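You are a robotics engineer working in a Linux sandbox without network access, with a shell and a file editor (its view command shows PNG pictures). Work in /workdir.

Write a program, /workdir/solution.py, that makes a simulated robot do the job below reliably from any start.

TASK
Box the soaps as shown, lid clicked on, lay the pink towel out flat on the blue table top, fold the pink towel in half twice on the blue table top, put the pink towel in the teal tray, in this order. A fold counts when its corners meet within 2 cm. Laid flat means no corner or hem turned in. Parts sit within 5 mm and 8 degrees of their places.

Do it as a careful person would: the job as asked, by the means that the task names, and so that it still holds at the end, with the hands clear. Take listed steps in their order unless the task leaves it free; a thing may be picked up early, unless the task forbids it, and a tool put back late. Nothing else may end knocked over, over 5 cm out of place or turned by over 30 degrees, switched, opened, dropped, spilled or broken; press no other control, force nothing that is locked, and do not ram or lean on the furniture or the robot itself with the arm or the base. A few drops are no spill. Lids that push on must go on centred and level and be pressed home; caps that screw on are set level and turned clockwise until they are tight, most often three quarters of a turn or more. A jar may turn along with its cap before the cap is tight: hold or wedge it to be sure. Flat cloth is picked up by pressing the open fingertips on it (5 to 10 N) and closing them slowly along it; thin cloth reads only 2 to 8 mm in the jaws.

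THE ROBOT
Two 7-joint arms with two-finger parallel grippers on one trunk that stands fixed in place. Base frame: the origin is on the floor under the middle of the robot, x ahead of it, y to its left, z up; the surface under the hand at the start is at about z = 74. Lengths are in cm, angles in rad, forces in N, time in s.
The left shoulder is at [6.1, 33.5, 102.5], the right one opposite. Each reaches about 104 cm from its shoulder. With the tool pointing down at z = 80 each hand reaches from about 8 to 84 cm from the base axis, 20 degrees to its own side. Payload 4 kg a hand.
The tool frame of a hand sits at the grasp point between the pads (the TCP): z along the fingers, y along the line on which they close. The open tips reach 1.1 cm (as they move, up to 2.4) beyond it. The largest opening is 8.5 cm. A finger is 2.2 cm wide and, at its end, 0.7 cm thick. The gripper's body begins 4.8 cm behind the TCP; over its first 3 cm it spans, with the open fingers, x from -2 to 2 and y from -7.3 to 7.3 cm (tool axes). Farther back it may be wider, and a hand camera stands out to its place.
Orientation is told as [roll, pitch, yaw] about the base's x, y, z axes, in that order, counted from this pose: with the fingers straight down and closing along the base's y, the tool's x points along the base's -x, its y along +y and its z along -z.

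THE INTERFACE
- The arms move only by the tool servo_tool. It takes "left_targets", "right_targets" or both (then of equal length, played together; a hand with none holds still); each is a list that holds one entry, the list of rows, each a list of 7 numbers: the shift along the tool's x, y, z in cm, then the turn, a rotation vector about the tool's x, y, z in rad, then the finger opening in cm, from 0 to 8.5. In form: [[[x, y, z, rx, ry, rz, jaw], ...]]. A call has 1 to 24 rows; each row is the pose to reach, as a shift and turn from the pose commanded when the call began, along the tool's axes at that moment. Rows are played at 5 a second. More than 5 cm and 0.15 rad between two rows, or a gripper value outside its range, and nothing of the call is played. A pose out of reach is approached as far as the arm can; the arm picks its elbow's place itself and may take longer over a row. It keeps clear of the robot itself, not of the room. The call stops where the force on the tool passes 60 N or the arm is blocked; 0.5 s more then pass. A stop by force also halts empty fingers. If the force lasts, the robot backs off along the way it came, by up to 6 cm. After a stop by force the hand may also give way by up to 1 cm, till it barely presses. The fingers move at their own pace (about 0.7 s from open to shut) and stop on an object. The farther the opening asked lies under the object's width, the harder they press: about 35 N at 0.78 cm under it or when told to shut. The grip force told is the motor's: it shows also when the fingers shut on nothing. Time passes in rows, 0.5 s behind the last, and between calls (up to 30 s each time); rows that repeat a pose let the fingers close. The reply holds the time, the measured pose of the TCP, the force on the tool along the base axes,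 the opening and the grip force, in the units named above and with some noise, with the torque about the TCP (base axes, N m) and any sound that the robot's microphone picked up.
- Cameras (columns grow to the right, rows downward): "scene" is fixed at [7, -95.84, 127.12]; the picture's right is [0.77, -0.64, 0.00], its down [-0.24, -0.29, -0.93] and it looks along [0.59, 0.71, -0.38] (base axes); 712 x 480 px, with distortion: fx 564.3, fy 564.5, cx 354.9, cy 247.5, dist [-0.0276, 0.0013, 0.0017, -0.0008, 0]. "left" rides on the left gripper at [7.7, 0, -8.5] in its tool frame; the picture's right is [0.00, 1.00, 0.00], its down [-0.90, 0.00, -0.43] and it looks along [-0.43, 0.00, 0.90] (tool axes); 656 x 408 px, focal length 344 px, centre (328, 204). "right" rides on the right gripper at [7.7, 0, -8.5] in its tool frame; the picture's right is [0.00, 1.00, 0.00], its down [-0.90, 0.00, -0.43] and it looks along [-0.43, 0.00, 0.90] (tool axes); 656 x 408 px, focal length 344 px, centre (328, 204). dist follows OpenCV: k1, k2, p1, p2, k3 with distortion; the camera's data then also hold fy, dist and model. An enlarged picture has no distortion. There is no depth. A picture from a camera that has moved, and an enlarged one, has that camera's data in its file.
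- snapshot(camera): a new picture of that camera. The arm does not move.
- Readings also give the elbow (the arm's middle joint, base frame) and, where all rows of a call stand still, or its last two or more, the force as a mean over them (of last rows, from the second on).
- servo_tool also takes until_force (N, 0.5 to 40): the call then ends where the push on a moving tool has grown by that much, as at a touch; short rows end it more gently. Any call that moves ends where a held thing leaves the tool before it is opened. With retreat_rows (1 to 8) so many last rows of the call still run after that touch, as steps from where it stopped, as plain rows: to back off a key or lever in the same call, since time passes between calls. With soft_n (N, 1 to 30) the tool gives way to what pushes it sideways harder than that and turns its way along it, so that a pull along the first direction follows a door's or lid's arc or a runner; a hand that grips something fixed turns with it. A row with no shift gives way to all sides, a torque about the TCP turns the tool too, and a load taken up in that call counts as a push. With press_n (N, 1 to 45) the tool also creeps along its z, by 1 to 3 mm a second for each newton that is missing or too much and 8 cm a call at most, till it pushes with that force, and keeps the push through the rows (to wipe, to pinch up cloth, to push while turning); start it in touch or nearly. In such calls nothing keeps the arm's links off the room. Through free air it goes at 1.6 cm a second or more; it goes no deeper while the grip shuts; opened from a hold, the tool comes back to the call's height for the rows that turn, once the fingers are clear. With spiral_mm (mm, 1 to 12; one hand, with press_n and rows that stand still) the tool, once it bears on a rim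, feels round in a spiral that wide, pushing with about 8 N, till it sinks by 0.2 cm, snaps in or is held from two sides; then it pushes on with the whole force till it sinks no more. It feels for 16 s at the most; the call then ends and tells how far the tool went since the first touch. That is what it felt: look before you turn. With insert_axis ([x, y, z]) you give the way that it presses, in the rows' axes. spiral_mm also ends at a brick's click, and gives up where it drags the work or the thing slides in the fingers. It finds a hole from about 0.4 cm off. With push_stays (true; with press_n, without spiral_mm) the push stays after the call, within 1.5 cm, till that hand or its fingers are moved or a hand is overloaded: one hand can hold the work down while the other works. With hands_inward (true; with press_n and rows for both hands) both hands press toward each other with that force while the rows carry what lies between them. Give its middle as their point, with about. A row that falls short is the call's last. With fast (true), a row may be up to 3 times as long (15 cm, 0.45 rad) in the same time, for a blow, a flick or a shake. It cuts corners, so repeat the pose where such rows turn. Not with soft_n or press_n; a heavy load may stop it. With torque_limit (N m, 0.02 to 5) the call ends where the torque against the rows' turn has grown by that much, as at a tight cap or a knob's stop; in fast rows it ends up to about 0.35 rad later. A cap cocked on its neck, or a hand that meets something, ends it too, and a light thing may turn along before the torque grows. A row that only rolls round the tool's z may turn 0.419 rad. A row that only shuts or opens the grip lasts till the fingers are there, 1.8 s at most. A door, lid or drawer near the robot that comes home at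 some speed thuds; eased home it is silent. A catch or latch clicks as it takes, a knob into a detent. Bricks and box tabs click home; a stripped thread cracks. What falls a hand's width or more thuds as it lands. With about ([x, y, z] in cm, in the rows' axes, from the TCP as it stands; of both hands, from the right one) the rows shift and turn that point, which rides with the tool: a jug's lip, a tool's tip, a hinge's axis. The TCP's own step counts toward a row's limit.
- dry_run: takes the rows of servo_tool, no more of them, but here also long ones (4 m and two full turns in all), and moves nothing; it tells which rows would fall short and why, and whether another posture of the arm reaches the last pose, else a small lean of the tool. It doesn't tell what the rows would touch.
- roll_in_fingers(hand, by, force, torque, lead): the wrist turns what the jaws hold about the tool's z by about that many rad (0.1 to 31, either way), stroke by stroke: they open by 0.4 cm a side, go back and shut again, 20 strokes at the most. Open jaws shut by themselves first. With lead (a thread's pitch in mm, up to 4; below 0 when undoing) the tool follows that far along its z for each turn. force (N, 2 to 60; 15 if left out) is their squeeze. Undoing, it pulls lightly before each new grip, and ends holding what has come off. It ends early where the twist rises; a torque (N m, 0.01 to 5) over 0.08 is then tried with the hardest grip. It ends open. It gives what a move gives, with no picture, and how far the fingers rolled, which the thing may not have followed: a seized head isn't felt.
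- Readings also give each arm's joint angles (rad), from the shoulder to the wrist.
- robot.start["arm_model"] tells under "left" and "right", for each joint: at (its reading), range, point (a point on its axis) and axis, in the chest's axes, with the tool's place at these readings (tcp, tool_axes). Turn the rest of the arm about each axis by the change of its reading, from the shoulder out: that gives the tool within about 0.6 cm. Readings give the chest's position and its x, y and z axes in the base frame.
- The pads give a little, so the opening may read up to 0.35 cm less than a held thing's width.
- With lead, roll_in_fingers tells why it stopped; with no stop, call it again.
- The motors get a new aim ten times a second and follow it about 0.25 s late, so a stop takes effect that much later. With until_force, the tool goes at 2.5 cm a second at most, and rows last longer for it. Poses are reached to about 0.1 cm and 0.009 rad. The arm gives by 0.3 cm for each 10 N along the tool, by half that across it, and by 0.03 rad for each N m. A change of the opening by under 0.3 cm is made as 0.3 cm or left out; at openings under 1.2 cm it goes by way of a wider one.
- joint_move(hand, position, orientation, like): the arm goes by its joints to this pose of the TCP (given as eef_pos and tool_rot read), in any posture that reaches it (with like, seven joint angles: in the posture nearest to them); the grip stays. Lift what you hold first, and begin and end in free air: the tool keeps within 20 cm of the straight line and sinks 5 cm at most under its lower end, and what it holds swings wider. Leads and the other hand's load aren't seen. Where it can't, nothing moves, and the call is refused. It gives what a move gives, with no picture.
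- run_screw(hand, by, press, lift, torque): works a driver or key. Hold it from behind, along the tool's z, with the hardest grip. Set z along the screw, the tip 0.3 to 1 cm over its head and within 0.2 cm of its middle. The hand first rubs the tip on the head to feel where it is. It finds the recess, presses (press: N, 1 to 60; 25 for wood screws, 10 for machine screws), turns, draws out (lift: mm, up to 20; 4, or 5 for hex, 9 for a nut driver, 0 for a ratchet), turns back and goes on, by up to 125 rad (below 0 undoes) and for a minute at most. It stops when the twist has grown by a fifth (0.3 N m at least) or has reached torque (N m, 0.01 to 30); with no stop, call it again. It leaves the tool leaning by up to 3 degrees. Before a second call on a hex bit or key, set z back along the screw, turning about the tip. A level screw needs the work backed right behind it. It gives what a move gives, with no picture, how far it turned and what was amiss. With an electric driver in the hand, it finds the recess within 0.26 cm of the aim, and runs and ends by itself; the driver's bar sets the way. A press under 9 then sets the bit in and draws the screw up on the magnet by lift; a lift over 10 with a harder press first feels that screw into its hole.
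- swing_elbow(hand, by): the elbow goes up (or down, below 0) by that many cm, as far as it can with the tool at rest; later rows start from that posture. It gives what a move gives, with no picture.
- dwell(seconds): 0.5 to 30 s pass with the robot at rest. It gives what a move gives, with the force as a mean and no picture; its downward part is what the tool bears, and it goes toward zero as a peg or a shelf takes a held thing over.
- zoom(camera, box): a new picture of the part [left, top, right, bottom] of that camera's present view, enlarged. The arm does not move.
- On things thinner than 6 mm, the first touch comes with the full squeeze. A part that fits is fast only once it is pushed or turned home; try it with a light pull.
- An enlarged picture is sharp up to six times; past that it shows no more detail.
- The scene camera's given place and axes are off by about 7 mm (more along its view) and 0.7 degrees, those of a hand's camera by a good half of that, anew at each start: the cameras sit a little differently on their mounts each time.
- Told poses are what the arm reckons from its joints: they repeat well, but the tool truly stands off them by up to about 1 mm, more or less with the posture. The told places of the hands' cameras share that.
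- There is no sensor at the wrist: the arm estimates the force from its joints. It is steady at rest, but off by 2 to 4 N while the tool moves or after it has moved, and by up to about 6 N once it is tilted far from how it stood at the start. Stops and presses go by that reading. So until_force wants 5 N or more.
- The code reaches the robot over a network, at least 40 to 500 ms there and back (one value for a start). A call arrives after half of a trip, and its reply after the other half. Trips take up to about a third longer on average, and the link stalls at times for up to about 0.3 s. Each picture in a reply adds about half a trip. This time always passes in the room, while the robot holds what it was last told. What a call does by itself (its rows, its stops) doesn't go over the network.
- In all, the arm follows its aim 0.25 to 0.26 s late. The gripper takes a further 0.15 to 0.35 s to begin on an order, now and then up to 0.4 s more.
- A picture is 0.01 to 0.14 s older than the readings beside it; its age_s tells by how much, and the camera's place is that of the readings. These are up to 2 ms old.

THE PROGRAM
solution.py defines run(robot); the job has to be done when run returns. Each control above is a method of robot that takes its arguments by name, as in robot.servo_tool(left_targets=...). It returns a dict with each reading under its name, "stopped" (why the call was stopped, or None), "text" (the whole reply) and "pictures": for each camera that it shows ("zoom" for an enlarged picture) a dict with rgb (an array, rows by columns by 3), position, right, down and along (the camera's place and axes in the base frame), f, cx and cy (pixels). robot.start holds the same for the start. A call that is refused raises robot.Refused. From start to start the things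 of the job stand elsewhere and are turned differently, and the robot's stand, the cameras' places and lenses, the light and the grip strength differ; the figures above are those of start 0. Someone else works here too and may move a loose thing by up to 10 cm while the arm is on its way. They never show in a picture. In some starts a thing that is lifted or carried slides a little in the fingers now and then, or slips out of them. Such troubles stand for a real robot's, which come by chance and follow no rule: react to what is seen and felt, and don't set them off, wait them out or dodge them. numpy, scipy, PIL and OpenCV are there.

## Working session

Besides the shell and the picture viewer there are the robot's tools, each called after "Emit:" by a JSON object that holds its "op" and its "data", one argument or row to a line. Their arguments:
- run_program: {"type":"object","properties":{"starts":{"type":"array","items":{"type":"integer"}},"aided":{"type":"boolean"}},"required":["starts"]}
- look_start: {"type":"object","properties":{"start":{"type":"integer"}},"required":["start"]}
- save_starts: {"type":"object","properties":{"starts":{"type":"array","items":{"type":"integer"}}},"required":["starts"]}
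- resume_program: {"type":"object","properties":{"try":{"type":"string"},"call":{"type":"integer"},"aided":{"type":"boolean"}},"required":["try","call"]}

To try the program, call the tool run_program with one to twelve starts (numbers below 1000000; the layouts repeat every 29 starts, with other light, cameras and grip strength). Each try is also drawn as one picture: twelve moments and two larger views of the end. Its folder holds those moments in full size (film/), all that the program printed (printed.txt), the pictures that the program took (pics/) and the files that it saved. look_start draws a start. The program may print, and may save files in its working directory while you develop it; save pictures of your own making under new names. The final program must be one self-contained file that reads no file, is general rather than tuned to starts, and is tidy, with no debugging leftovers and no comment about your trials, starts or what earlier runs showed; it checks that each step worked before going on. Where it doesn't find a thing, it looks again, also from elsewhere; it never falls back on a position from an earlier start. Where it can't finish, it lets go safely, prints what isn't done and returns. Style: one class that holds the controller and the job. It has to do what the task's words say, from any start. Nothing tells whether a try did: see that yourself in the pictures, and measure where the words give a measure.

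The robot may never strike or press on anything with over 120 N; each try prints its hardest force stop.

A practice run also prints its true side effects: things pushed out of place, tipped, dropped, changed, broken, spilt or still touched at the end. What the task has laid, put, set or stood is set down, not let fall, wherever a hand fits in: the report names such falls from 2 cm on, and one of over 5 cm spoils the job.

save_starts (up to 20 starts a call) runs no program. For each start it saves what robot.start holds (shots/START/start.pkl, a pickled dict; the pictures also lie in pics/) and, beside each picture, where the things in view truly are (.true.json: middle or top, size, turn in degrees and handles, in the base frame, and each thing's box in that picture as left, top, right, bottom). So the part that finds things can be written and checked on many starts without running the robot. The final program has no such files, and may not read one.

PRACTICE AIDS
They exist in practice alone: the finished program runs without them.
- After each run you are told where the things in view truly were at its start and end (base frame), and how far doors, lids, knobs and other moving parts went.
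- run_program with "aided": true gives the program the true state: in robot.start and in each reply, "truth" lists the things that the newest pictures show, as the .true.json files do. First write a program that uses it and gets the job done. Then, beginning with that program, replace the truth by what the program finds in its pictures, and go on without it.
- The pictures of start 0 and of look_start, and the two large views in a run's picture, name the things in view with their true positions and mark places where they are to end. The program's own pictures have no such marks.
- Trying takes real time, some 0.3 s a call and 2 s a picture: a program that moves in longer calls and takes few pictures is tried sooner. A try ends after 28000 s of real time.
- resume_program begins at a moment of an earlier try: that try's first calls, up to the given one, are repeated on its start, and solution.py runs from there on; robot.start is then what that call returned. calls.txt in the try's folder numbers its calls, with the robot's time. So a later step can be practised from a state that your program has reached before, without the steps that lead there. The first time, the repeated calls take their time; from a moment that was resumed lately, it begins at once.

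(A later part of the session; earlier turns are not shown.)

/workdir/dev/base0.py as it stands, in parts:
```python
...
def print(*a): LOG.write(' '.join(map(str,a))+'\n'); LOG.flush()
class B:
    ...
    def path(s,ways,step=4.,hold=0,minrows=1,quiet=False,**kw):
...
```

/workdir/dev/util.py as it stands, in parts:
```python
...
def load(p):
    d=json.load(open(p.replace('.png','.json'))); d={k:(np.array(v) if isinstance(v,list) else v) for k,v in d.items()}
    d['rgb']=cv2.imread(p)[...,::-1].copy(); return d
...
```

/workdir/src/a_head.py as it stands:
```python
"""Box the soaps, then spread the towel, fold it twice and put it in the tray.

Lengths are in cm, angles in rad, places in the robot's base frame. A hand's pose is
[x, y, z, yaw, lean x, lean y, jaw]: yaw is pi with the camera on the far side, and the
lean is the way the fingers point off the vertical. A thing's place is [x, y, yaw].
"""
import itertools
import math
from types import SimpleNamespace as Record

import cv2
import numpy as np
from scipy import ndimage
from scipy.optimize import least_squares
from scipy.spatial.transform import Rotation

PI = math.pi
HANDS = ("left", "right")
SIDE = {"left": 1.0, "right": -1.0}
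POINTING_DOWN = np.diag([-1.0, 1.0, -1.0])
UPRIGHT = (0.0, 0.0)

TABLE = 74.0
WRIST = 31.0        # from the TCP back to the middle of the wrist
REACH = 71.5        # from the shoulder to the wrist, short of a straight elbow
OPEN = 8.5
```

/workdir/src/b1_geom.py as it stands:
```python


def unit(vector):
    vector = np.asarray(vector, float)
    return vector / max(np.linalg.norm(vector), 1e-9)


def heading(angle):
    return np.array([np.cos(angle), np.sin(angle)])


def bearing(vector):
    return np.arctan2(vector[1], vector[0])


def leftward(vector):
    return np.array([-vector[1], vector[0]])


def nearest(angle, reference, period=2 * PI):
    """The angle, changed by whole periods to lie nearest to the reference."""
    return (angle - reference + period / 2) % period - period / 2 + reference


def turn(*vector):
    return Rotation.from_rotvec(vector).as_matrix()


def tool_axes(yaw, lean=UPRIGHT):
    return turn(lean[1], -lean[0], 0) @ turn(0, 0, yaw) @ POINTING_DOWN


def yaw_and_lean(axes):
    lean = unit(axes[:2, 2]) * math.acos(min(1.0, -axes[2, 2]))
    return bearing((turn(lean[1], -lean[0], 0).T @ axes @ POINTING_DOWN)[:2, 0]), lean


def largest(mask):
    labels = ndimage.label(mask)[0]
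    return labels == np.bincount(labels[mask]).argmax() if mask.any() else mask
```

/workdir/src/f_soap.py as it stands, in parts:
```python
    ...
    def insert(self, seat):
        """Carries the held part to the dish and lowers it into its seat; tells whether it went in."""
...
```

```bash
cd /workdir; cat src/f_soap.py
```

```text
    # ------------------------------------------------------------------ handling parts

    def grasp_yaw(self, part, point, jaw):
        """Of the two ways round to hold a part there, the one that is clear and easy for the wrist."""
        easy = self.easy_yaw("left", point)
        first = nearest(yaw_of(part.frame) + GRIPS.get(part.kind, GRIPS["lid"]).yaw, easy, PI)
        yaws = [yaw for yaw in (first, first - PI, first + PI) if abs(yaw - easy) < 2.5]
        return max(yaws, key=lambda yaw: min(1.0, self.hand_room(point, yaw, UPRIGHT, jaw, besides=[part], cloth=False)))

    def grasp(self, part):
        """The pose in which to take the part, and how much room the hand has there."""
        grip = GRIPS.get(part.kind, GRIPS["lid"])
        middle = carry(part.frame, [0, 0, grip.tips])
        point = middle + [0, 0, tip_length(grip.tight + 0.8)]
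        yaw = self.grasp_yaw(part, point, grip.wide)
        for jaw in (grip.wide, grip.wide - 0.6, grip.wide - 1.2):
            room = self.hand_room(point, yaw, UPRIGHT, jaw, besides=[part, self.dish if self.is_in_dish(part) else None])
            if room > 0.5:
                break
        return Record(point=point, yaw=yaw, jaw=jaw,
                      possible=room > 0.1 and self.reaches("left", [*point[:2], HOVER]))

    def is_in_dish(self, part):
        return (abs(carry(np.linalg.inv(self.dish.frame), part.frame[:3, 3])[:2]) < (8, 4)).all()

    def refit(self, view, thing):
        """Puts the thing where this view shows it, at or near its last place; tells whether it is there."""
        before = thing.frame
        slacks = [ON_TABLE] if thing.kind in ("dish", "tray", "box") else [ON_TABLE, ASKEW]
        for searching in (False, True):
            others = [other for other in self.loose if other is not thing and other.kind == thing.kind]
            starts = [found.frame for found in self.spot([view], thing.kind, 2, before[:3, 3])] if searching else [before]
            for start in sorted(starts, key=lambda start: np.linalg.norm((start - before)[:2, 3])):
                if searching and any(np.linalg.norm((start - other.frame)[:2, 3]) < 2 for other in others):
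                    continue
                thing.frame = start
                for slack in slacks:
                    self.fit([view], [thing], slack, (16, 8, 4, 2))
                    if thing.match > 0.62 and thing.visible > 0.35:
                        return True
        thing.frame = before
        return False

    def hover(self, part):
        """Looks at the part from close above till it is where the hand is; tells whether it was found."""
        if carry(np.linalg.inv(self.leaflet), part.frame[:3, 3])[0] > -14:
            self.check_leaflet()
        for _ in range(4):
            grasp = self.grasp(part)
            point = [*grasp.point[:2], HOVER]
            self.rise("left", HOVER)
            if self.reaches("left", point) and self.hand_room(point, grasp.yaw, UPRIGHT, OPEN, cloth=False) > 0.3:
                self.travel("left", point, grasp.yaw, jaw=OPEN)
                self.view = self.look("left")
            else:
                self.view = self.overlook("left", point, 107, 0.55)
            if not self.refit(self.view, part):
                self.view = self.overlook("left", point)
                if not self.refit(self.view, part):
                    return False
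            elif np.linalg.norm(part.frame[:2, 3] - point[:2]) < 1.5:
                return True
        return False

    def fetch_near(self, part):
        """Finds the part and, where the hand cannot get round it, first slides it to where it can."""
        for _ in range(3):
            if not self.hover(part):
                return False
            if self.grasp(part).possible:
                return True
            self.slide(part)
        return False

    def footprint(self, part, place):
        size = KINDS[part.kind].size
        x, y = np.meshgrid(np.linspace(-0.5, 0.5, 9) * size[0], np.linspace(-0.5, 0.5, 3) * size[1])
        return carry(place, np.stack([x.ravel(), y.ravel(), np.full(x.size, 0.5)], axis=1))

    def free_at(self, part, place):
        """The room round a part that lay there, the table's edges counted."""
        points = self.footprint(part, place)
        return min(self.room(points, [part]).min(), points[:, 0].min() - self.table.near,
                   self.table.left - points[:, 1].max())

    def slide(self, part):
        """Draws a part to the nearest free place within reach, with the shut fingertips on its top."""
        start, goals = part.frame, []
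        cramped = min(self.free_at(part, start), 1.0) - 0.3
        for angle in np.arange(0, 2 * PI, PI / 12):
            for distance in np.arange(1.5, 30, 1.5):
                place = shifted(start, heading(angle) * distance)
                if self.free_at(part, place) < cramped:
                    break
                part.frame = place
                if self.free_at(part, place) > 2.0 and self.reaches("left", place[:3, 3] + [2, 0, 10]) \
                        and self.grasp(part).possible:
                    goals.append([*heading(angle) * distance, 0])
                    break
        part.frame = start
        if not goals:
            raise RuntimeError(f"the {part.kind} cannot be got at")
        shift = np.array(min(goals, key=np.linalg.norm))
        top = carry(start, [2.0, 0, 0.5] if part.kind == "grid" else [0, 0, KINDS[part.kind].size[2]])
        lean = self.lean_to_reach("left", top + [0, 0, 7])
        point = top - tip_length(0) * tool_axes(0, lean)[:, 2]
        easy = self.easy_yaw("left", point)
        yaw = max(easy + np.array([0, 0.5, -0.5, 1, -1, 1.57, -1.57, 2.1, -2.1]), key=lambda yaw: min(
            [2.0] + [self.hand_room(point + share * shift, yaw, lean, 0, besides=[part], cloth=False)
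                     for share in (0, 0.5, 1)]))
        above = point + [0, 0, 4]
        self.travel("left", above + [0, 0, 3], yaw, self.lean_to_reach("left", above + [0, 0, 3]), 0)
        self.go("left", dict(at=point + [0, 0, 1.5], lean=lean))
        self.go("left", dict(at=point - [0, 0, 2.2 if part.kind == "dish" else 0.8]), pace=0.4, until_force=5)
        self.go("left", dict(by=shift), pace=0.8, press_n=6)
        self.go("left", dict(by=[0, 0, 5]))
        part.frame = shifted(start, shift)

    def pick(self, part):
        """Takes the part up and tells whether it is held."""
        if not self.fetch_near(part):
            return False
        grasp = self.grasp(part)
        self.go("left", dict(at=[*grasp.point[:2], max(grasp.point[2] + 3.5, TABLE + 7)], yaw=grasp.yaw, lean=UPRIGHT,
                             jaw=grasp.jaw), rows=3, rest=2)
        self.go("left", dict(at=grasp.point), pace=0.5, until_force=9)
        if self.position("left")[2] > grasp.point[2] + 0.5:
            self.rise("left", HOVER)
            return False
        self.go("left", dict(jaw=GRIPS[part.kind].tight), rows=4, rest=3)
        self.grip = np.linalg.inv(self.tool("left")) @ part.frame
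        self.grip[1, 3] = 0
        self.grip[:3, :3] = Rotation.align_vectors(
            [[0, 1, 0], [0, 0, 1]], [np.round(self.grip[1, :3]), self.grip[2, :3]], [np.inf, 1])[0].as_matrix()
        self.held = part
        self.grip_seen = self.see_held(self.grip)[0]
        if not self.holds_part():
            return False
        if np.linalg.norm((self.grip_seen - self.grip)[:3, 3]) > 0.45:
            self.grip = self.grip_seen
        part.frame = self.tool("left") @ self.grip
        return self.lift_held()

    def carry_height(self, part):
        return TABLE + (1.2 if part.kind == "box" else CARRY + 0.4 * (part.kind == "lid"))

    def shift_held(self, place, yaw=None, **options):
        """Moves the held part to this frame, or that frame turned half round; tells whether it got there.

        With a yaw for the hand it is a long way, which leads round what stands there.
        """
        wanted = self.pose("left")[3] if yaw is None else yaw
        tools = [place @ nudge([0, 0, 0, 0, 0, half]) @ np.linalg.inv(self.grip) for half in (0, PI)]
        tool = min(tools, key=lambda tool: abs(nearest(yaw_and_lean(tool[:3, :3])[0] - wanted, 0)))
        turned, lean = yaw_and_lean(tool[:3, :3])
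        if yaw is None:
            arrived = self.go("left", dict(at=tool[:3, 3], yaw=turned, lean=lean), **options)
        else:
            arrived = self.travel("left", tool[:3, 3], turned, lean, besides=[self.dish], pace=2.5)
        self.held.frame = self.tool("left") @ self.grip
        return arrived

    def lift_held(self, height=None):
        """Holds the part level where it is, at this height or the one for carrying."""
        part = self.held
        level = lying(part.frame[:2, 3], yaw_of(part.frame), height or self.carry_height(part))
        return abs(level - part.frame).max() < 0.15 or self.shift_held(level, pace=1.5)

    def placing_yaw(self, place):
        return self.grasp_yaw(Record(kind=self.held.kind, frame=place), place[:3, 3] + [0, 0, 3], self.jaw["left"])

    def bring_over(self, place, yaw):
        """Carries the held part to this frame, low, but over the towel if that lies on the way."""
        passed = np.linspace(self.held.frame[:3, 3], place[:3, 3], 12)[2:-2, None, :2]
        reach = np.hypot(*KINDS[self.held.kind].size[:2]) / 2
        if len(self.cloth) and np.linalg.norm(passed - self.cloth, axis=2).min() < reach - 3.5:
            return self.lift_held(TABLE + 7) and self.shift_held(raised(place, TABLE + 7), yaw) and self.shift_held(place)
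        return self.shift_held(place, yaw)

    def see_held(self, grip):
        """The held part's frame in the tool's, as a new view has it, and that view."""
        part, view = self.held, self.look("left")
        part.frame = self.tool("left") @ grip
        slack = [0.1, 0.7, 0.7, 0.15, 0.01, 0.01] if part.kind == "grid" else [0.7, 0.05, 0.7, 0.01, 0.15, 0.01]
        self.fit([view], [part], np.array(slack), (30, 15, 7, 3, 2))
        return np.linalg.inv(self.tool("left")) @ part.frame, view

    def holds_part(self):
        return self.held.match > 0.5 and abs(self.width("left") - GRIPS[self.held.kind].width) < 0.25

    def inspect_held(self):
        """Follows how the part has slid in the fingers. Gives a view without it, or None where it is gone."""
        part, (seen, view) = self.held, self.see_held(self.grip_seen)
        slip = np.linalg.inv(self.grip_seen) @ seen
        if not self.holds_part() or np.linalg.norm(slip[:3, 3]) > 2.5:
            return None
        if Rotation.from_matrix(slip[:3, :3]).magnitude() < 0.07:
            slip[:3, :3] = np.eye(3)
        if np.linalg.norm(slip[:3, 3]) < 0.17:
            slip[:3, 3] = 0
        self.grip, self.grip_seen = self.grip @ slip, self.grip_seen @ slip
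        for piece in KINDS[part.kind].pieces:
            self.hide(view, carry(part.frame, piece), 0.15)
        part.frame = self.tool("left") @ self.grip
        return view

    def let_go(self):
        """Opens the fingers where they are and draws them up."""
        part, self.held = self.held, None
        part.frame = self.tool("left") @ self.grip
        self.go("left", dict(jaw=GRIPS[part.kind].loose), rows=3, rest=2)
        self.go("left", dict(by=[0, 0, 2.5]), dict(at=[*self.position("left")[:2], max(HOVER, self.position("left")[2] + 3)]), pace=1.5)

    def lower_held(self, place):
        """Lowers the held part to this frame till it touches; gives how far above it that was."""
        self.lift_held()
        self.shift_held(raised(place, self.held.frame[2, 3]), pace=2, rows=2, rest=1)
        self.shift_held(place, pace=0.4, until_force=7)
        return self.held.frame[2, 3] - place[2, 3]

    def put_aside(self):
        """Sets the held part down on the nearest free spot."""
        part = self.held
        places = [lying(part.frame[:2, 3] + heading(angle) * distance, yaw_of(part.frame))
                  for distance in range(0, 30, 3) for angle in np.arange(0, 2 * PI, PI / 6)]
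        free = (place for place in places if self.free_at(part, place) > 3 and self.reaches("left", place[:3, 3] + [0, 0, 10]))
        place = next(free, places[0])
        self.lower_held(raised(place, TABLE - 0.3))
        self.let_go()

    # ------------------------------------------------------------------ the soap box

    def box_soaps(self):
        for name, seat in [("grid", GRID_SEAT)] + [("soap", seat) for seat in SOAP_SEATS] + [("lid", LID_SEAT)]:
            self.install(name, seat)
            self.seated.append((name, seat))

    def install(self, name, seat):
        for attempt in range(6):
            parts = [part for part in self.loose if part.kind == name]
            if not parts or not self.fetch_dish(first=not self.seated or attempt > 0):
                self.look_round()
                continue
            part = min(parts, key=lambda part: np.linalg.norm((part.frame - self.dish.frame)[:2, 3]))
            if self.pick(part) and self.insert(seat):
                self.let_go()
                if self.close_lid(part) if name == "lid" else self.sits(part, seat):
                    self.loose = [other for other in self.loose if other is not part]
                    return
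            else:
                if self.held is not None:
                    self.put_aside() if self.inspect_held() else self.let_go()
                self.look_round()
        raise RuntimeError(f"the {name} does not sit in its place")

    def fetch_dish(self, first):
        """Sees to it that the dish is known closely and stands where the hand can work over it."""
        return not first and self.grasp(self.dish).possible or self.keeping_ends(self.fetch_near, self.dish)

    def keeping_ends(self, find, *arguments):
        """Runs a search for the dish so that its ends keep their names."""
        before = yaw_of(self.dish.frame)
        found = find(*arguments)
        self.dish.frame = lying(self.dish.frame[:2, 3], nearest(yaw_of(self.dish.frame), before, PI))
        return found

    def insert(self, seat):
        """Carries the held part to the dish and lowers it into its seat; tells whether it went in."""
        for _ in range(4):
            before = self.dish.frame
            self.bring_over(*self.lookout(before @ nudge([*seat, 0, 0, 0])))
            view = self.inspect_held()
            if view is None or not self.keeping_ends(self.follow_dish, view) or not self.grasp(self.dish).possible:
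                return False
            change = np.linalg.inv(before) @ self.dish.frame
            if np.linalg.norm(change[:2, 3]) > 1 or abs(yaw_of(change)) > 0.12:
                continue
            if np.linalg.norm(change[:2, 3]) < 0.3 and abs(yaw_of(change)) < 0.025:
                self.dish.frame = before @ lying(change[:2, 3] / 2, yaw_of(change) / 2, 0)
            if self.seat_held(self.dish.frame @ nudge([*seat, 0, 0, 0])):
                return True
            self.lift_held()
        return False

    def lookout(self, seat):
        """Where to hold the part near this seat so that it does not hide the dish, and the hand's yaw."""
        part, place = self.held, raised(seat, self.carry_height(self.held))
        yaw = self.placing_yaw(place)
        if part.kind == "grid":
            return shifted(place, 6 * heading(yaw)), yaw
        sides = [place @ nudge([0, side, 0, 0, 0, 0]) for side in (9.5, -9.5)]
        return max(sides, key=lambda side: (self.reaches("left", side[:3, 3] + [0, 0, 4]), min(self.free_at(part, side), 3),
                                            -np.linalg.norm((side - part.frame)[:2, 3]))), yaw

    def seat_held(self, place):
        """Lowers the held part into this seat, feeling round where it meets the rim; tells whether it is in."""
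        if self.held.kind == "soap":
            # The fingertips stay over the rim, which is narrower than they stand.
            tips = carry(np.linalg.inv(self.grip), [0, 0, tip_length(self.width("left"))])[2]
            return self.lower_held(raised(place, max(place[2, 3] + 0.1, TABLE + 2.35 - tips))) < 0.45
        gap = self.lower_held(raised(place, place[2, 3] - 0.1))
        self.sounds = ""
        for feeling in ({}, dict(spiral_mm=5)):
            if 0.7 < gap < 2.5:
                self.go("left", {}, rows=5, press_n=8, **feeling)
                self.held.frame = self.tool("left") @ self.grip
                gap = (self.held.frame - place)[2, 3]
        if gap < 0.7 and self.held.kind == "lid":
            self.go("left", {}, rows=8, press_n=20)
        return gap < 0.7

    def follow_dish(self, view):
        """Finds the dish from the loaded hand, if need be by looking round low over the table."""
        if self.refit(view, self.dish):
            return True
        start, views = self.held.frame, [view]
        for step in ([7, 7], [7, -7], [-7, -7], [-7, 7]):
            place = shifted(start, step)
            if self.reaches("left", place[:3, 3] + [0, 0, 4]) and self.free_at(self.held, place) > 0:
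                self.shift_held(place, pace=2.5)
                views.append(self.inspect_held())
                if views[-1] is None:
                    return False
                for found in self.spot(views, "dish", 1, self.dish.frame[:3, 3]):
                    self.dish.frame = found.frame
                    return True
        return False

    def sits(self, part, seat):
        """Looks whether the part lies level in its seat."""
        self.go("left", dict(at=[*self.dish.frame[:2, 3], HOVER], jaw=OPEN, lean=UPRIGHT), rest=1)
        self.view = self.look("left")
        if not self.keeping_ends(self.refit, self.view, self.dish) and not self.keeping_ends(self.hover, self.dish):
            return False
        place = part.frame = self.dish.frame @ nudge([*seat, 0, 0, 0])
        if part.kind == "grid":
            ridge = np.array([[[0, y, 2.75] for y in np.linspace(-1.8, 1.8, 12)]])
            return max(self.vote([self.view], ["white"], carry(place, ridge + [x, 0, 0])).mean() for x in (-0.2, 0, 0.2)) > 0.4
        self.fit([self.view], [part], ON_TABLE / 10, (8, 4, 2))
        off = np.linalg.inv(place) @ part.frame
        return part.match > 0.6 and (abs(off[:2, 3]) < 0.5).all() and abs(yaw_of(off)) < 0.12

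    def close_lid(self, lid):
        """Presses the lid home with the fingertips till it has clicked."""
        for along, force in ((0, 28), (4.5, 28), (-4.5, 28), (0, 40)):
            if "snap" in self.sounds or "click" in self.sounds:
                self.dish = Record(kind="box", frame=self.dish.frame)
                return True
            top = carry(self.dish.frame, [along, 0, 4.0 + tip_length(0)])
            self.go("left", dict(at=top + [0, 0, 3], jaw=0), rows=4, rest=2)
            self.go("left", dict(at=top), pace=0.4, until_force=6)
            self.go("left", {}, rows=8, press_n=force)
            self.go("left", dict(by=[0, 0, 3]))
        return False

    def park_box(self):
        """Takes the shut box by its lid to the side of the towel's place; the dish must come along."""
        box, edge = self.dish, self.lane + TOWEL[0] / 2
        place = lying((self.table.near + 17, min(self.table.left - 6, edge + 13)), 0)
        for _ in range(4):
            if self.footprint(box, box.frame)[:, 1].min() > min(edge + 8, place[1, 3] - 4.5):
                return
            if self.pick(box):
                self.bring_over(raised(place, self.carry_height(box)), self.placing_yaw(place))
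                if self.inspect_held():
                    self.lower_held(raised(place, TABLE - 0.3))
            if self.held is not None:
                self.let_go()
            if not self.hover(box):
                self.dish = box = next(iter(self.spot(self.views_round(), "box", 1)), box)
        raise RuntimeError("the box is in the towel's way")
```

```bash
cd /workdir; cat dev/proxy.py
```

```text
# ---- dev proxy
import os as _os, pickle as _pk, time as _time
_LOG = open('log.txt', 'w')
def log(*a):
    _LOG.write(' '.join(str(np.round(x, 2).tolist()) if isinstance(x, np.ndarray) else '%.2f' % x if isinstance(x, float) else str(x) for x in a) + '\n'); _LOG.flush()
class Proxy:
    def __init__(s, robot):
        s.r = robot; s.start = robot.start; s.Refused = robot.Refused; s.T = {}; s.shots = []; s.n = 0; s.R = {}; s.t = 0; s.see(robot.start)
    def see(s, r):
        seen = {}; s.R.update({k: v for k, v in r.items() if k not in ('pictures', 'truth', 'text', 'arm_model')})
        for t in r.get('truth', []): seen.setdefault(t['name'], []).append(t)
        s.T.update(seen); s.t = r.get('t', s.t)
        if r.get('pictures'):
            s.shots.append(dict(n=s.n, truth=r.get('truth'), cams=list(r['pictures']), reading=dict(s.R)))
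            _pk.dump(s.shots, open('shots.pkl', 'wb'))
        x = {k[:44]: str(v)[:150] for k, v in r.items() if not any(w in k for w in ('eef_pos', 'tool_rot', '_force', '_torque', 'width', 'joint angles', 'elbow', 'chest', 'truth', 'pictures', 'text', 'mean force', 'arm_model', 'so far', 'allow a turn', 'taken')) and k != 't' and v is not None and 'as much as was asked' not in str(v)}
        if x: log('   ! #%d' % s.n, x['stopped'][11:70] if 'stopped' in x else x)
        return r
    def __getattr__(s, name):
        def f(**kw):
            s.n += 1
            return s.see(getattr(s.r, name)(**kw))
        return f
def _fmt(a):
    if isinstance(a, Record) and hasattr(a, 'frame'):
        f = a.frame; return '%s(%.2f,%.2f,%.2f y%.1f t%.0f m%.2f v%.2f)' % (a.kind, *f[:3, 3], math.degrees(yaw_of(f)), math.degrees(math.acos(min(1, f[2, 2]))), getattr(a, 'match', 0), getattr(a, 'visible', 0))
    if isinstance(a, Record) and hasattr(a, 'outline'): return 'towel'
    if isinstance(a, Record): return 'view' if hasattr(a, 'masks') else '{' + ' '.join('%s=%s' % (k, _fmt(v)) for k, v in vars(a).items()) + '}'
    if isinstance(a, np.ndarray): return '' if a.shape == (4, 4) else str(np.round(a, 1).tolist()) if a.size < 13 else 'arr'
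    if isinstance(a, (list, tuple)): return '[' + ','.join(_fmt(x) for x in a[:6]) + ']'
    if isinstance(a, dict): return '{' + ' '.join('%s:%s' % (k, _fmt(v)) for k, v in a.items()) + '}'
    return '%.2f' % a if isinstance(a, float) else '' if callable(a) else str(a)
def trace(j, P, names, after=None):
    depth = [0]
    def wrap(n):
        f = getattr(j, n)
        def g(*a, **k):
            depth[0] += 1
            try: r = f(*a, **k)
            finally: depth[0] -= 1
            log('%s#%d %.0fs %s %s -> %s' % (' ' * depth[0], P.n, P.t, n, '' if n in ('lead','lay_out','pinch') else ' '.join(map(_fmt, a)), _fmt(r)), after(n) or '' if after else '')
            return r
        setattr(j, n, g)
    for n in names:
        if hasattr(j, n): wrap(n)
def true_parts(P):
    return ' '.join('%s(%s,%s,%s y%.0f t%s)' % (n.split()[-1], *t['centre'][:2], t['foot_top_z'][0], t['yaw'], t['tilt']) for n in ('soap dish', 'drain grid', 'green soap', 'soap dish lid') for t in P.T.get(n, []))
def true_towel(P):
    t = P.T.get('pink towel')
    if not t: return ''
    t = t[0]; return 'TRUE %s top %s open %s' % (str(t['own_corners']).replace(' ', ''), t['top_z'], t['lies_open'])
```

```bash
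cd /workdir; cat > dev/ik.py <<'EOF'
import pickle, numpy as np, math
from scipy.spatial.transform import Rotation as R
from scipy.optimize import least_squares
exec(open('/workdir/src/a_head.py').read()); exec(open('/workdir/src/b1_geom.py').read())
S=pickle.load(open('/workdir/shots/2/start.pkl','rb')); AM=S['arm_model']; CH=np.array(S['chest position'])
def fk(hand,q):
    m=AM[hand]; M=np.eye(4); pts=[]
    for k in range(7):
        p=np.array(m['point'][k]); a=np.array(m['axis'][k]); pts.append(M[:3,:3]@p+M[:3,3]+CH)
        T=np.eye(4); T[:3,:3]=R.from_rotvec(a*(q[k]-m['at'][k])).as_matrix(); T[:3,3]=p-T[:3,:3]@p; M=M@T
    return M[:3,:3]@np.array(m['tcp'])+M[:3,3]+CH, M[:3,:3]@np.array(m['tool_axes']).T, pts
def ik(hand,p,A,q0,w=0.02):
    lo,hi=np.array(AM[hand]['range']).T
    def f(q):
        a,B,_=fk(hand,q); return np.r_[a-p,30*R.from_matrix(B@A.T).as_rotvec(),w*(q-q0)]
    r=least_squares(f,np.clip(q0,lo+.06,hi-.06),bounds=(lo+.05,hi-.05)); return r.x,np.linalg.norm(r.fun[:6])
if __name__=='__main__':
    print(np.round(fk('right',S['right_joint angles'])[1],2),S['right_tool_rot'],np.round(fk('right',S['right_joint angles'])[2],1))
    for near in (29,39):
      for az,lean in ((70,1.3),(80,1.3),(60,1.3),(70,1.0),(55,1.0)):
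        for flip in (1,-1):
            a=math.radians(az); q=np.array([0.67,0.3,0,1.7,0,1.1,0.]); yaw=a+flip*PI/2
            q[6]=nearest(yaw,PI+.5)-PI-.5
            for s in np.linspace(0,1,12):
                p=np.array([44,-22,100])*(1-s)+s*np.array([near-2,-17,75.3]); q,e=ik('right',p,tool_axes(yaw,heading(a)*lean*s),q,0.3)
            q,e=ik('right',p,tool_axes(yaw,heading(a)*lean),q); P=fk('right',q)
            print(near,az,lean,flip,np.round(q,2),'err %.1f'%e,'elbow',np.round(P[2][3]),'wrist',np.round(P[2][5]),'cam',np.round(P[1][:,0],1))
EOF
python3 dev/ik.py
```

```text
[[-1.  0.  0.]
 [ 0.  1. -0.]
 [-0. -0. -1.]] [0.0, -0.002, 0.0] [[  6.  -33.   89.6]
 [  6.2 -33.5 102.5]
 [ 14.  -31.7 121.9]
 [ 21.3 -28.8 141.5]
 [ 37.  -15.2 140.2]
 [ 45.2  -8.5 139.4]
 [ 45.2  -8.5 122.7]]
29 70 1.3 1 [-1.89  2.15 -0.86  2.48  1.56  0.58 -0.64] err 0.2 elbow [ -6. -66.  80.] wrist [ 17. -45.  83.] cam [ 0.9 -0.3 -0. ]
29 70 1.3 -1 [-1.89  2.15 -0.86  2.48  1.56  0.58  2.51] err 0.2 elbow [ -6. -66.  80.] wrist [ 17. -45.  83.] cam [-0.9  0.3  0. ]
29 80 1.3 1 [-1.37  1.73 -0.65  2.4  -0.19  0.18  1.08] err 0.0 elbow [ 14. -74.  96.] wrist [ 22. -46.  84.] cam [ 1.  -0.2 -0. ]
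29 80 1.3 -1 [-1.54  1.89 -0.82  2.39  1.    0.33  3.  ] err 0.0 elbow [  6. -73.  90.] wrist [ 22. -46.  84.] cam [-1.   0.2  0. ]
29 60 1.3 1 [-1.74  1.95 -0.48  2.48  0.93 -0.03  0.17] err 2.3 elbow [ -1. -72.  87.] wrist [ 13. -44.  81.] cam [ 0.9 -0.5 -0. ]
29 60 1.3 -1 [-1.72  1.94 -0.47  2.48  1.24 -0.06  3.  ] err 2.3 elbow [ -0. -72.  88.] wrist [ 13. -44.  81.] cam [-0.9  0.5  0. ]
29 70 1.0 1 [-1.61  2.15 -1.2   2.48 -1.45 -0.86  2.08] err 4.9 elbow [  4. -68.  80.] wrist [ 23. -45.  88.] cam [ 1.  -0.3 -0. ]
29 70 1.0 -1 [-1.61  2.15 -1.2   2.48  1.7   0.86  2.08] err 4.9 elbow [  4. -68.  80.] wrist [ 23. -45.  88.] cam [-1.   0.3  0. ]
29 55 1.0 1 [-1.89  2.15 -0.88  2.48 -1.27 -0.62  2.13] err 8.5 elbow [ -6. -67.  80.] wrist [ 17. -45.  84.] cam [ 0.9 -0.5 -0.1]
29 55 1.0 -1 [-1.4   1.74 -0.49  2.48  0.98 -0.28  3.  ] err 8.6 elbow [ 13. -74.  96.] wrist [ 17. -45.  83.] cam [-0.9  0.5  0.1]
39 70 1.3 1 [-0.59  1.4  -0.07  2.33 -1.57  1.16  2.19] err 0.0 elbow [ 40. -57. 110.] wrist [ 27. -45.  84.] cam [ 0.9 -0.3 -0. ]
39 70 1.3 -1 [-1.35  1.85 -0.89  2.31  0.84  0.07  3.  ] err 0.0 elbow [ 14. -73.  91.] wrist [ 27. -45.  84.] cam [-0.9  0.3  0. ]
39 80 1.3 1 [-0.63  1.34 -0.17  2.2  -1.33  1.02  1.92] err 0.0 elbow [ 39. -58. 112.] wrist [ 32. -46.  84.] cam [ 1.  -0.2 -0. ]
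39 80 1.3 -1 [-1.34  1.91 -1.06  2.17  0.81  0.41  3.  ] err 0.0 elbow [ 14. -72.  89.] wrist [ 32. -46.  84.] cam [-1.   0.2  0. ]
39 60 1.3 1 [-1.29  1.82 -0.69  2.44 -2.24  0.35  3.  ] err 0.0 elbow [ 17. -72.  93.] wrist [ 22. -43.  84.] cam [ 0.9 -0.5 -0. ]
39 60 1.3 -1 [-1.29  1.82 -0.69  2.44  0.91 -0.34  3.  ] err 0.0 elbow [ 17. -72.  92.] wrist [ 22. -43.  84.] cam [-0.9  0.5  0. ]
39 70 1.0 1 [-0.77  1.26 -0.5   2.47 -2.07  0.57  2.41] err 0.0 elbow [ 34. -61. 116.] wrist [ 28. -41.  92.] cam [ 0.9 -0.3 -0. ]
39 70 1.0 -1 [-0.98  1.43 -0.78  2.46  0.51 -0.31  3.  ] err 0.0 elbow [ 28. -68. 109.] wrist [ 28. -41.  92.] cam [-0.9  0.3  0. ]
39 55 1.0 1 [-1.    1.53 -0.74  2.48 -2.66  0.51  3.  ] err 4.0 elbow [ 28. -69. 105.] wrist [ 26. -41.  90.] cam [ 0.9 -0.5 -0. ]
39 55 1.0 -1 [-1.    1.53 -0.74  2.48  0.48 -0.51  3.  ] err 3.9 elbow [ 28. -69. 104.] wrist [ 26. -41.  90.] cam [-0.9  0.5  0. ]
```

```bash
cd /workdir
cat > tmp/ik2.py <<'EOF'
import sys; sys.path.insert(0,'/workdir/dev')
from ik import *
for near,y in ((29,-18),(29,-8),(39,-18),(39,-8)):
  for az,lean in ((55,1.55),(68,1.5),(78,1.45)):
    for flip in (1,-1):
        a=math.radians(az); yaw=a+flip*PI/2
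        q,e=ik('right',np.array([near-2.5,y,75.3]),tool_axes(yaw,heading(a)*lean),np.array([-1.4,1.9,-0.6,2.3,0,0.2,1.0 if flip>0 else -2.1]),0.3); q,e=ik('right',np.array([near-2.5,y,75.3]),tool_axes(yaw,heading(a)*lean),q); P=fk('right',q)
        print(near,y,az,lean,flip,np.round(q,2),'err %.1f'%e,'elbow',np.round(P[2][3]),'wrist',np.round(P[2][5]),'cam',np.round(P[1][:,0],1))
EOF
python3 tmp/ik2.py; ls runs/029_start2 runs/029_start2/film | head -40
```

```text
29 -18 55 1.55 1 [-2.04  2.05 -0.33  2.38  0.08  0.24  1.19] err 0.0 elbow [-11. -66.  83.] wrist [  9. -43.  76.] cam [ 0.8 -0.6 -0. ]
29 -18 55 1.55 -1 [-2.04  2.04 -0.33  2.38  0.06  0.24 -1.93] err 0.0 elbow [-11. -66.  84.] wrist [  9. -43.  76.] cam [-0.8  0.6  0. ]
29 -18 68 1.5 1 [-1.73  1.94 -0.51  2.34  0.02  0.31  1.08] err 0.0 elbow [ -1. -72.  88.] wrist [ 15. -47.  77.] cam [ 0.9 -0.4 -0. ]
29 -18 68 1.5 -1 [-1.72  1.93 -0.51  2.34 -0.    0.31 -2.04] err 0.0 elbow [ -1. -72.  88.] wrist [ 15. -47.  77.] cam [-0.9  0.4  0. ]
29 -18 78 1.45 1 [-1.52  1.83 -0.6   2.29 -0.02  0.39  1.  ] err 0.0 elbow [  8. -74.  92.] wrist [ 20. -48.  79.] cam [ 1.  -0.2 -0. ]
29 -18 78 1.45 -1 [-1.51  1.83 -0.6   2.29 -0.04  0.39 -2.12] err 0.0 elbow [  8. -74.  92.] wrist [ 20. -48.  79.] cam [-1.   0.2  0. ]
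29 -8 55 1.55 1 [-0.17  2.15  0.01  2.45 -1.63  1.99  3.  ] err 0.9 elbow [ 41. -40.  79.] wrist [ 10. -34.  76.] cam [ 0.8 -0.6 -0. ]
29 -8 55 1.55 -1 [-0.18  2.15  0.01  2.46 -1.63  1.99 -0.13] err 0.9 elbow [ 41. -40.  79.] wrist [ 10. -34.  76.] cam [-0.8  0.6  0. ]
29 -8 68 1.5 1 [-1.07  2.04 -0.31  2.44 -1.72  0.69  2.91] err 0.0 elbow [ 23. -66.  84.] wrist [ 15. -37.  78.] cam [ 0.9 -0.4 -0. ]
29 -8 68 1.5 -1 [-1.07  2.04 -0.31  2.44 -1.72  0.69 -0.23] err 0.0 elbow [ 23. -66.  84.] wrist [ 15. -37.  78.] cam [-0.9  0.4  0. ]
29 -8 78 1.45 1 [-1.34  2.1  -0.64  2.4   0.01 -0.03  1.01] err 0.0 elbow [ 14. -69.  82.] wrist [ 20. -38.  79.] cam [ 1.  -0.2 -0. ]
29 -8 78 1.45 -1 [-1.34  2.1  -0.64  2.4  -0.01 -0.03 -2.11] err 0.0 elbow [ 14. -69.  82.] wrist [ 20. -38.  79.] cam [-1.   0.2  0. ]
39 -18 55 1.55 1 [-1.74  2.15 -0.66  2.29 -0.21  0.12  1.24] err 0.0 elbow [ -1. -68.  80.] wrist [ 19. -43.  76.] cam [ 0.8 -0.6 -0. ]
39 -18 55 1.55 -1 [-1.74  2.15 -0.66  2.29 -0.21  0.12 -1.9 ] err 0.0 elbow [ -1. -68.  80.] wrist [ 19. -43.  76.] cam [-0.8  0.6  0. ]
39 -18 68 1.5 1 [-1.49  1.97 -0.78  2.2  -0.1   0.29  0.95] err 0.0 elbow [  9. -72.  87.] wrist [ 25. -47.  77.] cam [ 0.9 -0.4 -0. ]
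39 -18 68 1.5 -1 [-1.48  1.97 -0.78  2.2  -0.12  0.29 -2.17] err 0.0 elbow [  9. -72.  87.] wrist [ 25. -47.  77.] cam [-0.9  0.4  0. ]
39 -18 78 1.45 1 [-1.31  1.83 -0.82  2.11 -0.13  0.44  0.88] err 0.0 elbow [ 16. -73.  92.] wrist [ 30. -48.  79.] cam [ 1.  -0.2 -0. ]
39 -18 78 1.45 -1 [-1.31  1.82 -0.82  2.11 -0.14  0.44 -2.24] err 0.0 elbow [ 16. -73.  92.] wrist [ 30. -48.  79.] cam [-1.   0.2  0. ]
39 -8 55 1.55 1 [-1.07  2.15 -0.52  2.35  1.25 -0.76 -0.17] err 0.0 elbow [ 23. -64.  80.] wrist [ 19. -33.  76.] cam [ 0.8 -0.6 -0. ]
39 -8 55 1.55 -1 [-1.14  2.15 -0.63  2.44  0.9  -0.64 -3.  ] err 2.9 elbow [ 20. -65.  80.] wrist [ 19. -34.  80.] cam [-0.8  0.6 -0. ]
39 -8 68 1.5 1 [-1.25  2.15 -0.8   2.28  1.06 -0.13 -0.14] err 0.0 elbow [ 17. -67.  80.] wrist [ 25. -37.  77.] cam [ 0.9 -0.4 -0. ]
39 -8 68 1.5 -1 [-1.25  2.15 -0.82  2.29  0.77 -0.13 -3.  ] err 0.5 elbow [ 17. -67.  80.] wrist [ 25. -37.  78.] cam [-0.9  0.4 -0. ]
39 -8 78 1.45 1 [-1.13  2.02 -0.91  2.2  -0.12  0.09  0.89] err 0.0 elbow [ 21. -68.  85.] wrist [ 30. -38.  79.] cam [ 1.  -0.2 -0. ]
39 -8 78 1.45 -1 [-1.13  2.02 -0.91  2.2  -0.14  0.09 -2.23] err 0.0 elbow [ 22. -68.  85.] wrist [ 30. -38.  79.] cam [-1.   0.2  0. ]
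runs/029_start2:
calls.txt
film
film.png
half.pkl
log.txt
pics
printed.txt
quarter.pkl
shots.pkl
solution.py

runs/029_start2/film:
00_341s.png
01_361s.png
02_361s.png
03_381s.png
04_381s.png
05_401s.png
06_401s.png
07_425s.png
08_425s.png
09_447s.png
10_447s.png
11_451s.png
```

View /workdir/start0/pics/000_scene.png

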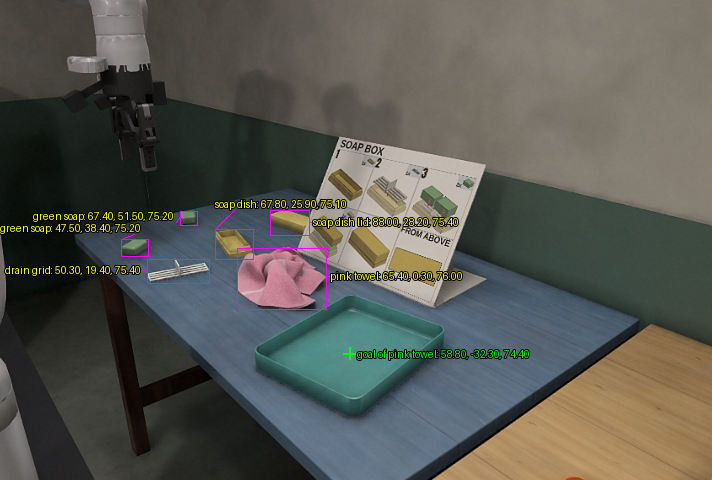

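```bash
cd /workdir; python3 - <<'EOF'
import json,numpy as np
c=json.load(open('start0/pics/000_scene.json')); print(c)
P=np.array(c['position']);A=np.array([c['right'],c['down'],c['along']]).T
for z in (74,70,60):
  for u,v in ((8,322),(110,480),(35,440),(70,243),(300,480)):
    r=A@[(u-c['cx'])/c['f'],(v-c['cy'])/c['f'],1]; print(z,(u,v),np.round(P+r*(z-P[2])/r[2],1))
EOF
python3 -c "
from PIL import Image
a=Image.open('/workdir/runs/029_start2/film/11_451s.png'); print(a.size)"
```

```text
{'position': [7.0, -95.84, 127.12], 'right': [0.7684, -0.6399, 0.0], 'down': [-0.2403, -0.2886, -0.9268], 'along': [0.5931, 0.7122, -0.3755], 'f': 564.3, 'cx': 354.9, 'cy': 247.5, 'fy': 564.5, 'dist': [-0.0276, 0.0013, 0.0017, -0.0008, 0], 'model': 'radial', 'age_s': 0.053}
74 (8, 322) [16.5 18.1 74. ]
74 (110, 480) [ 18.3 -34.7  74. ]
74 (35, 440) [ 12.8 -20.8  74. ]
74 (70, 243) [36.9 53.9 74. ]
74 (300, 480) [ 36.4 -49.9  74. ]
70 (8, 322) [17.2 26.6 70. ]
70 (110, 480) [ 19.1 -30.1  70. ]
70 (35, 440) [ 13.2 -15.2  70. ]
70 (70, 243) [39.1 65.2 70. ]
70 (300, 480) [ 38.6 -46.4  70. ]
60 (8, 322) [19.  48.1 60. ]
60 (110, 480) [ 21.2 -18.6  60. ]
60 (35, 440) [14.3 -1.1 60. ]
60 (70, 243) [44.8 93.3 60. ]
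60 (300, 480) [ 44.2 -37.7  60. ]
(640, 400)
```

View /workdir/runs/029_start2/film/11_451s.png

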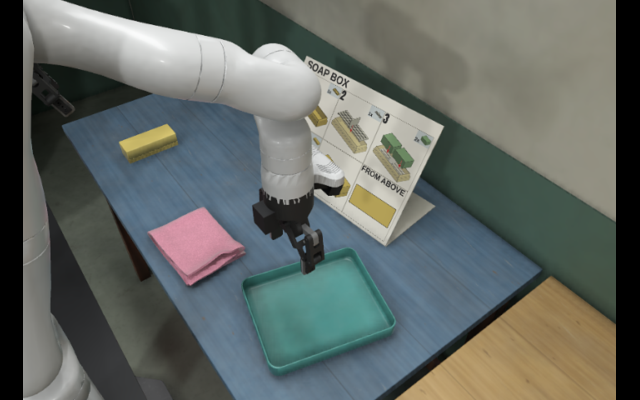

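```bash
cd /workdir
for d in runs/032*; do echo $d; grep -h "press\|tugged" $d/log.txt | cut -c1-200; grep QUARTER $d/log.txt | tail -1; done; grep -h "peek \(pinched\|over\|open\)" runs/032_start6/log.txt | head -6 | cut -c1-200; ls runs | grep ^032
```

```text
runs/032_start35
   peek press TRUE [[38.8,-18.9,74.6],[52.5,-12.5,74.3],[41.0,-24.9,74.3],[40.6,-21.5,74.9]] top 78.7 open 0.26
   peek tugged TRUE [[38.8,-18.9,74.6],[52.5,-12.5,74.3],[41.0,-24.9,74.3],[40.6,-21.5,74.9]] top 78.7 open 0.26
QUARTER maxgap 16.91 rel [[-13.7,-6.4],[0.0,0.0],[-11.5,-12.4],[-11.9,-9.0]]
runs/032_start6
   peek press TRUE [[33.7,-11.9,74.2],[38.4,-22.8,74.7],[39.6,-23.4,74.9],[41.5,-20.0,75.4]] top 79.7 open 0.34
   peek tugged TRUE [[33.7,-11.9,74.2],[38.4,-22.8,74.7],[39.6,-23.4,74.9],[41.5,-20.0,75.4]] top 79.7 open 0.34
QUARTER maxgap 12.93 rel [[0.0,0.0],[4.7,-10.9],[5.9,-11.5],[7.8,-8.1]]
runs/032_start64
   peek press TRUE [[42.8,-14.2,75.5],[41.2,-18.9,74.3],[37.0,-16.1,74.3],[43.2,-17.8,75.2]] top 78.5 open 0.26
   peek tugged TRUE [[43.0,-14.9,75.9],[41.4,-19.2,74.3],[37.2,-16.5,74.3],[43.4,-18.5,75.3]] top 78.8 open 0.26
QUARTER maxgap 6.33 rel [[5.8,1.8],[4.2,-2.8],[0.0,0.0],[6.1,-1.7]]
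runs/032_start93
   peek press TRUE [[41.2,-21.2,75.5],[46.1,-17.7,74.3],[40.9,-24.1,74.3],[41.6,-21.5,75.0]] top 77.9 open 0.26
   peek tugged TRUE [[41.2,-21.2,75.5],[46.1,-17.7,74.3],[40.9,-24.1,74.3],[41.6,-21.5,75.0]] top 77.9 open 0.26
QUARTER maxgap 8.25 rel [[-4.9,-3.5],[0.0,0.0],[-5.2,-6.4],[-4.5,-3.8]]
   peek pinched TRUE [[38.0,14.9,74.3],[38.9,-22.6,74.7],[66.1,-21.7,75.9],[65.3,15.8,75.9]] top 76.6 open 0.96
   peek over TRUE [[37.4,14.7,74.3],[38.3,-22.7,74.6],[40.8,-23.5,75.5],[40.0,13.7,76.0]] top 76.3 open 0.53
   peek open TRUE [[37.4,14.7,74.3],[38.3,-22.6,74.7],[39.4,-23.2,74.9],[38.4,13.5,75.3]] top 76.0 open 0.53
   peek pinched TRUE [[37.9,14.8,75.1],[38.3,-22.6,74.7],[39.4,-23.2,74.9],[38.6,13.6,75.9]] top 77.5 open 0.51
   peek over TRUE [[38.5,-19.5,76.5],[38.4,-22.9,74.7],[39.4,-23.5,74.9],[39.4,-20.8,76.7]] top 79.9 open 0.28
   peek open TRUE [[38.5,-19.5,76.0],[38.4,-22.9,74.7],[39.5,-23.5,74.9],[39.2,-21.0,75.5]] top 78.8 open 0.28
032_start35
032_start6
032_start64
032_start93
```

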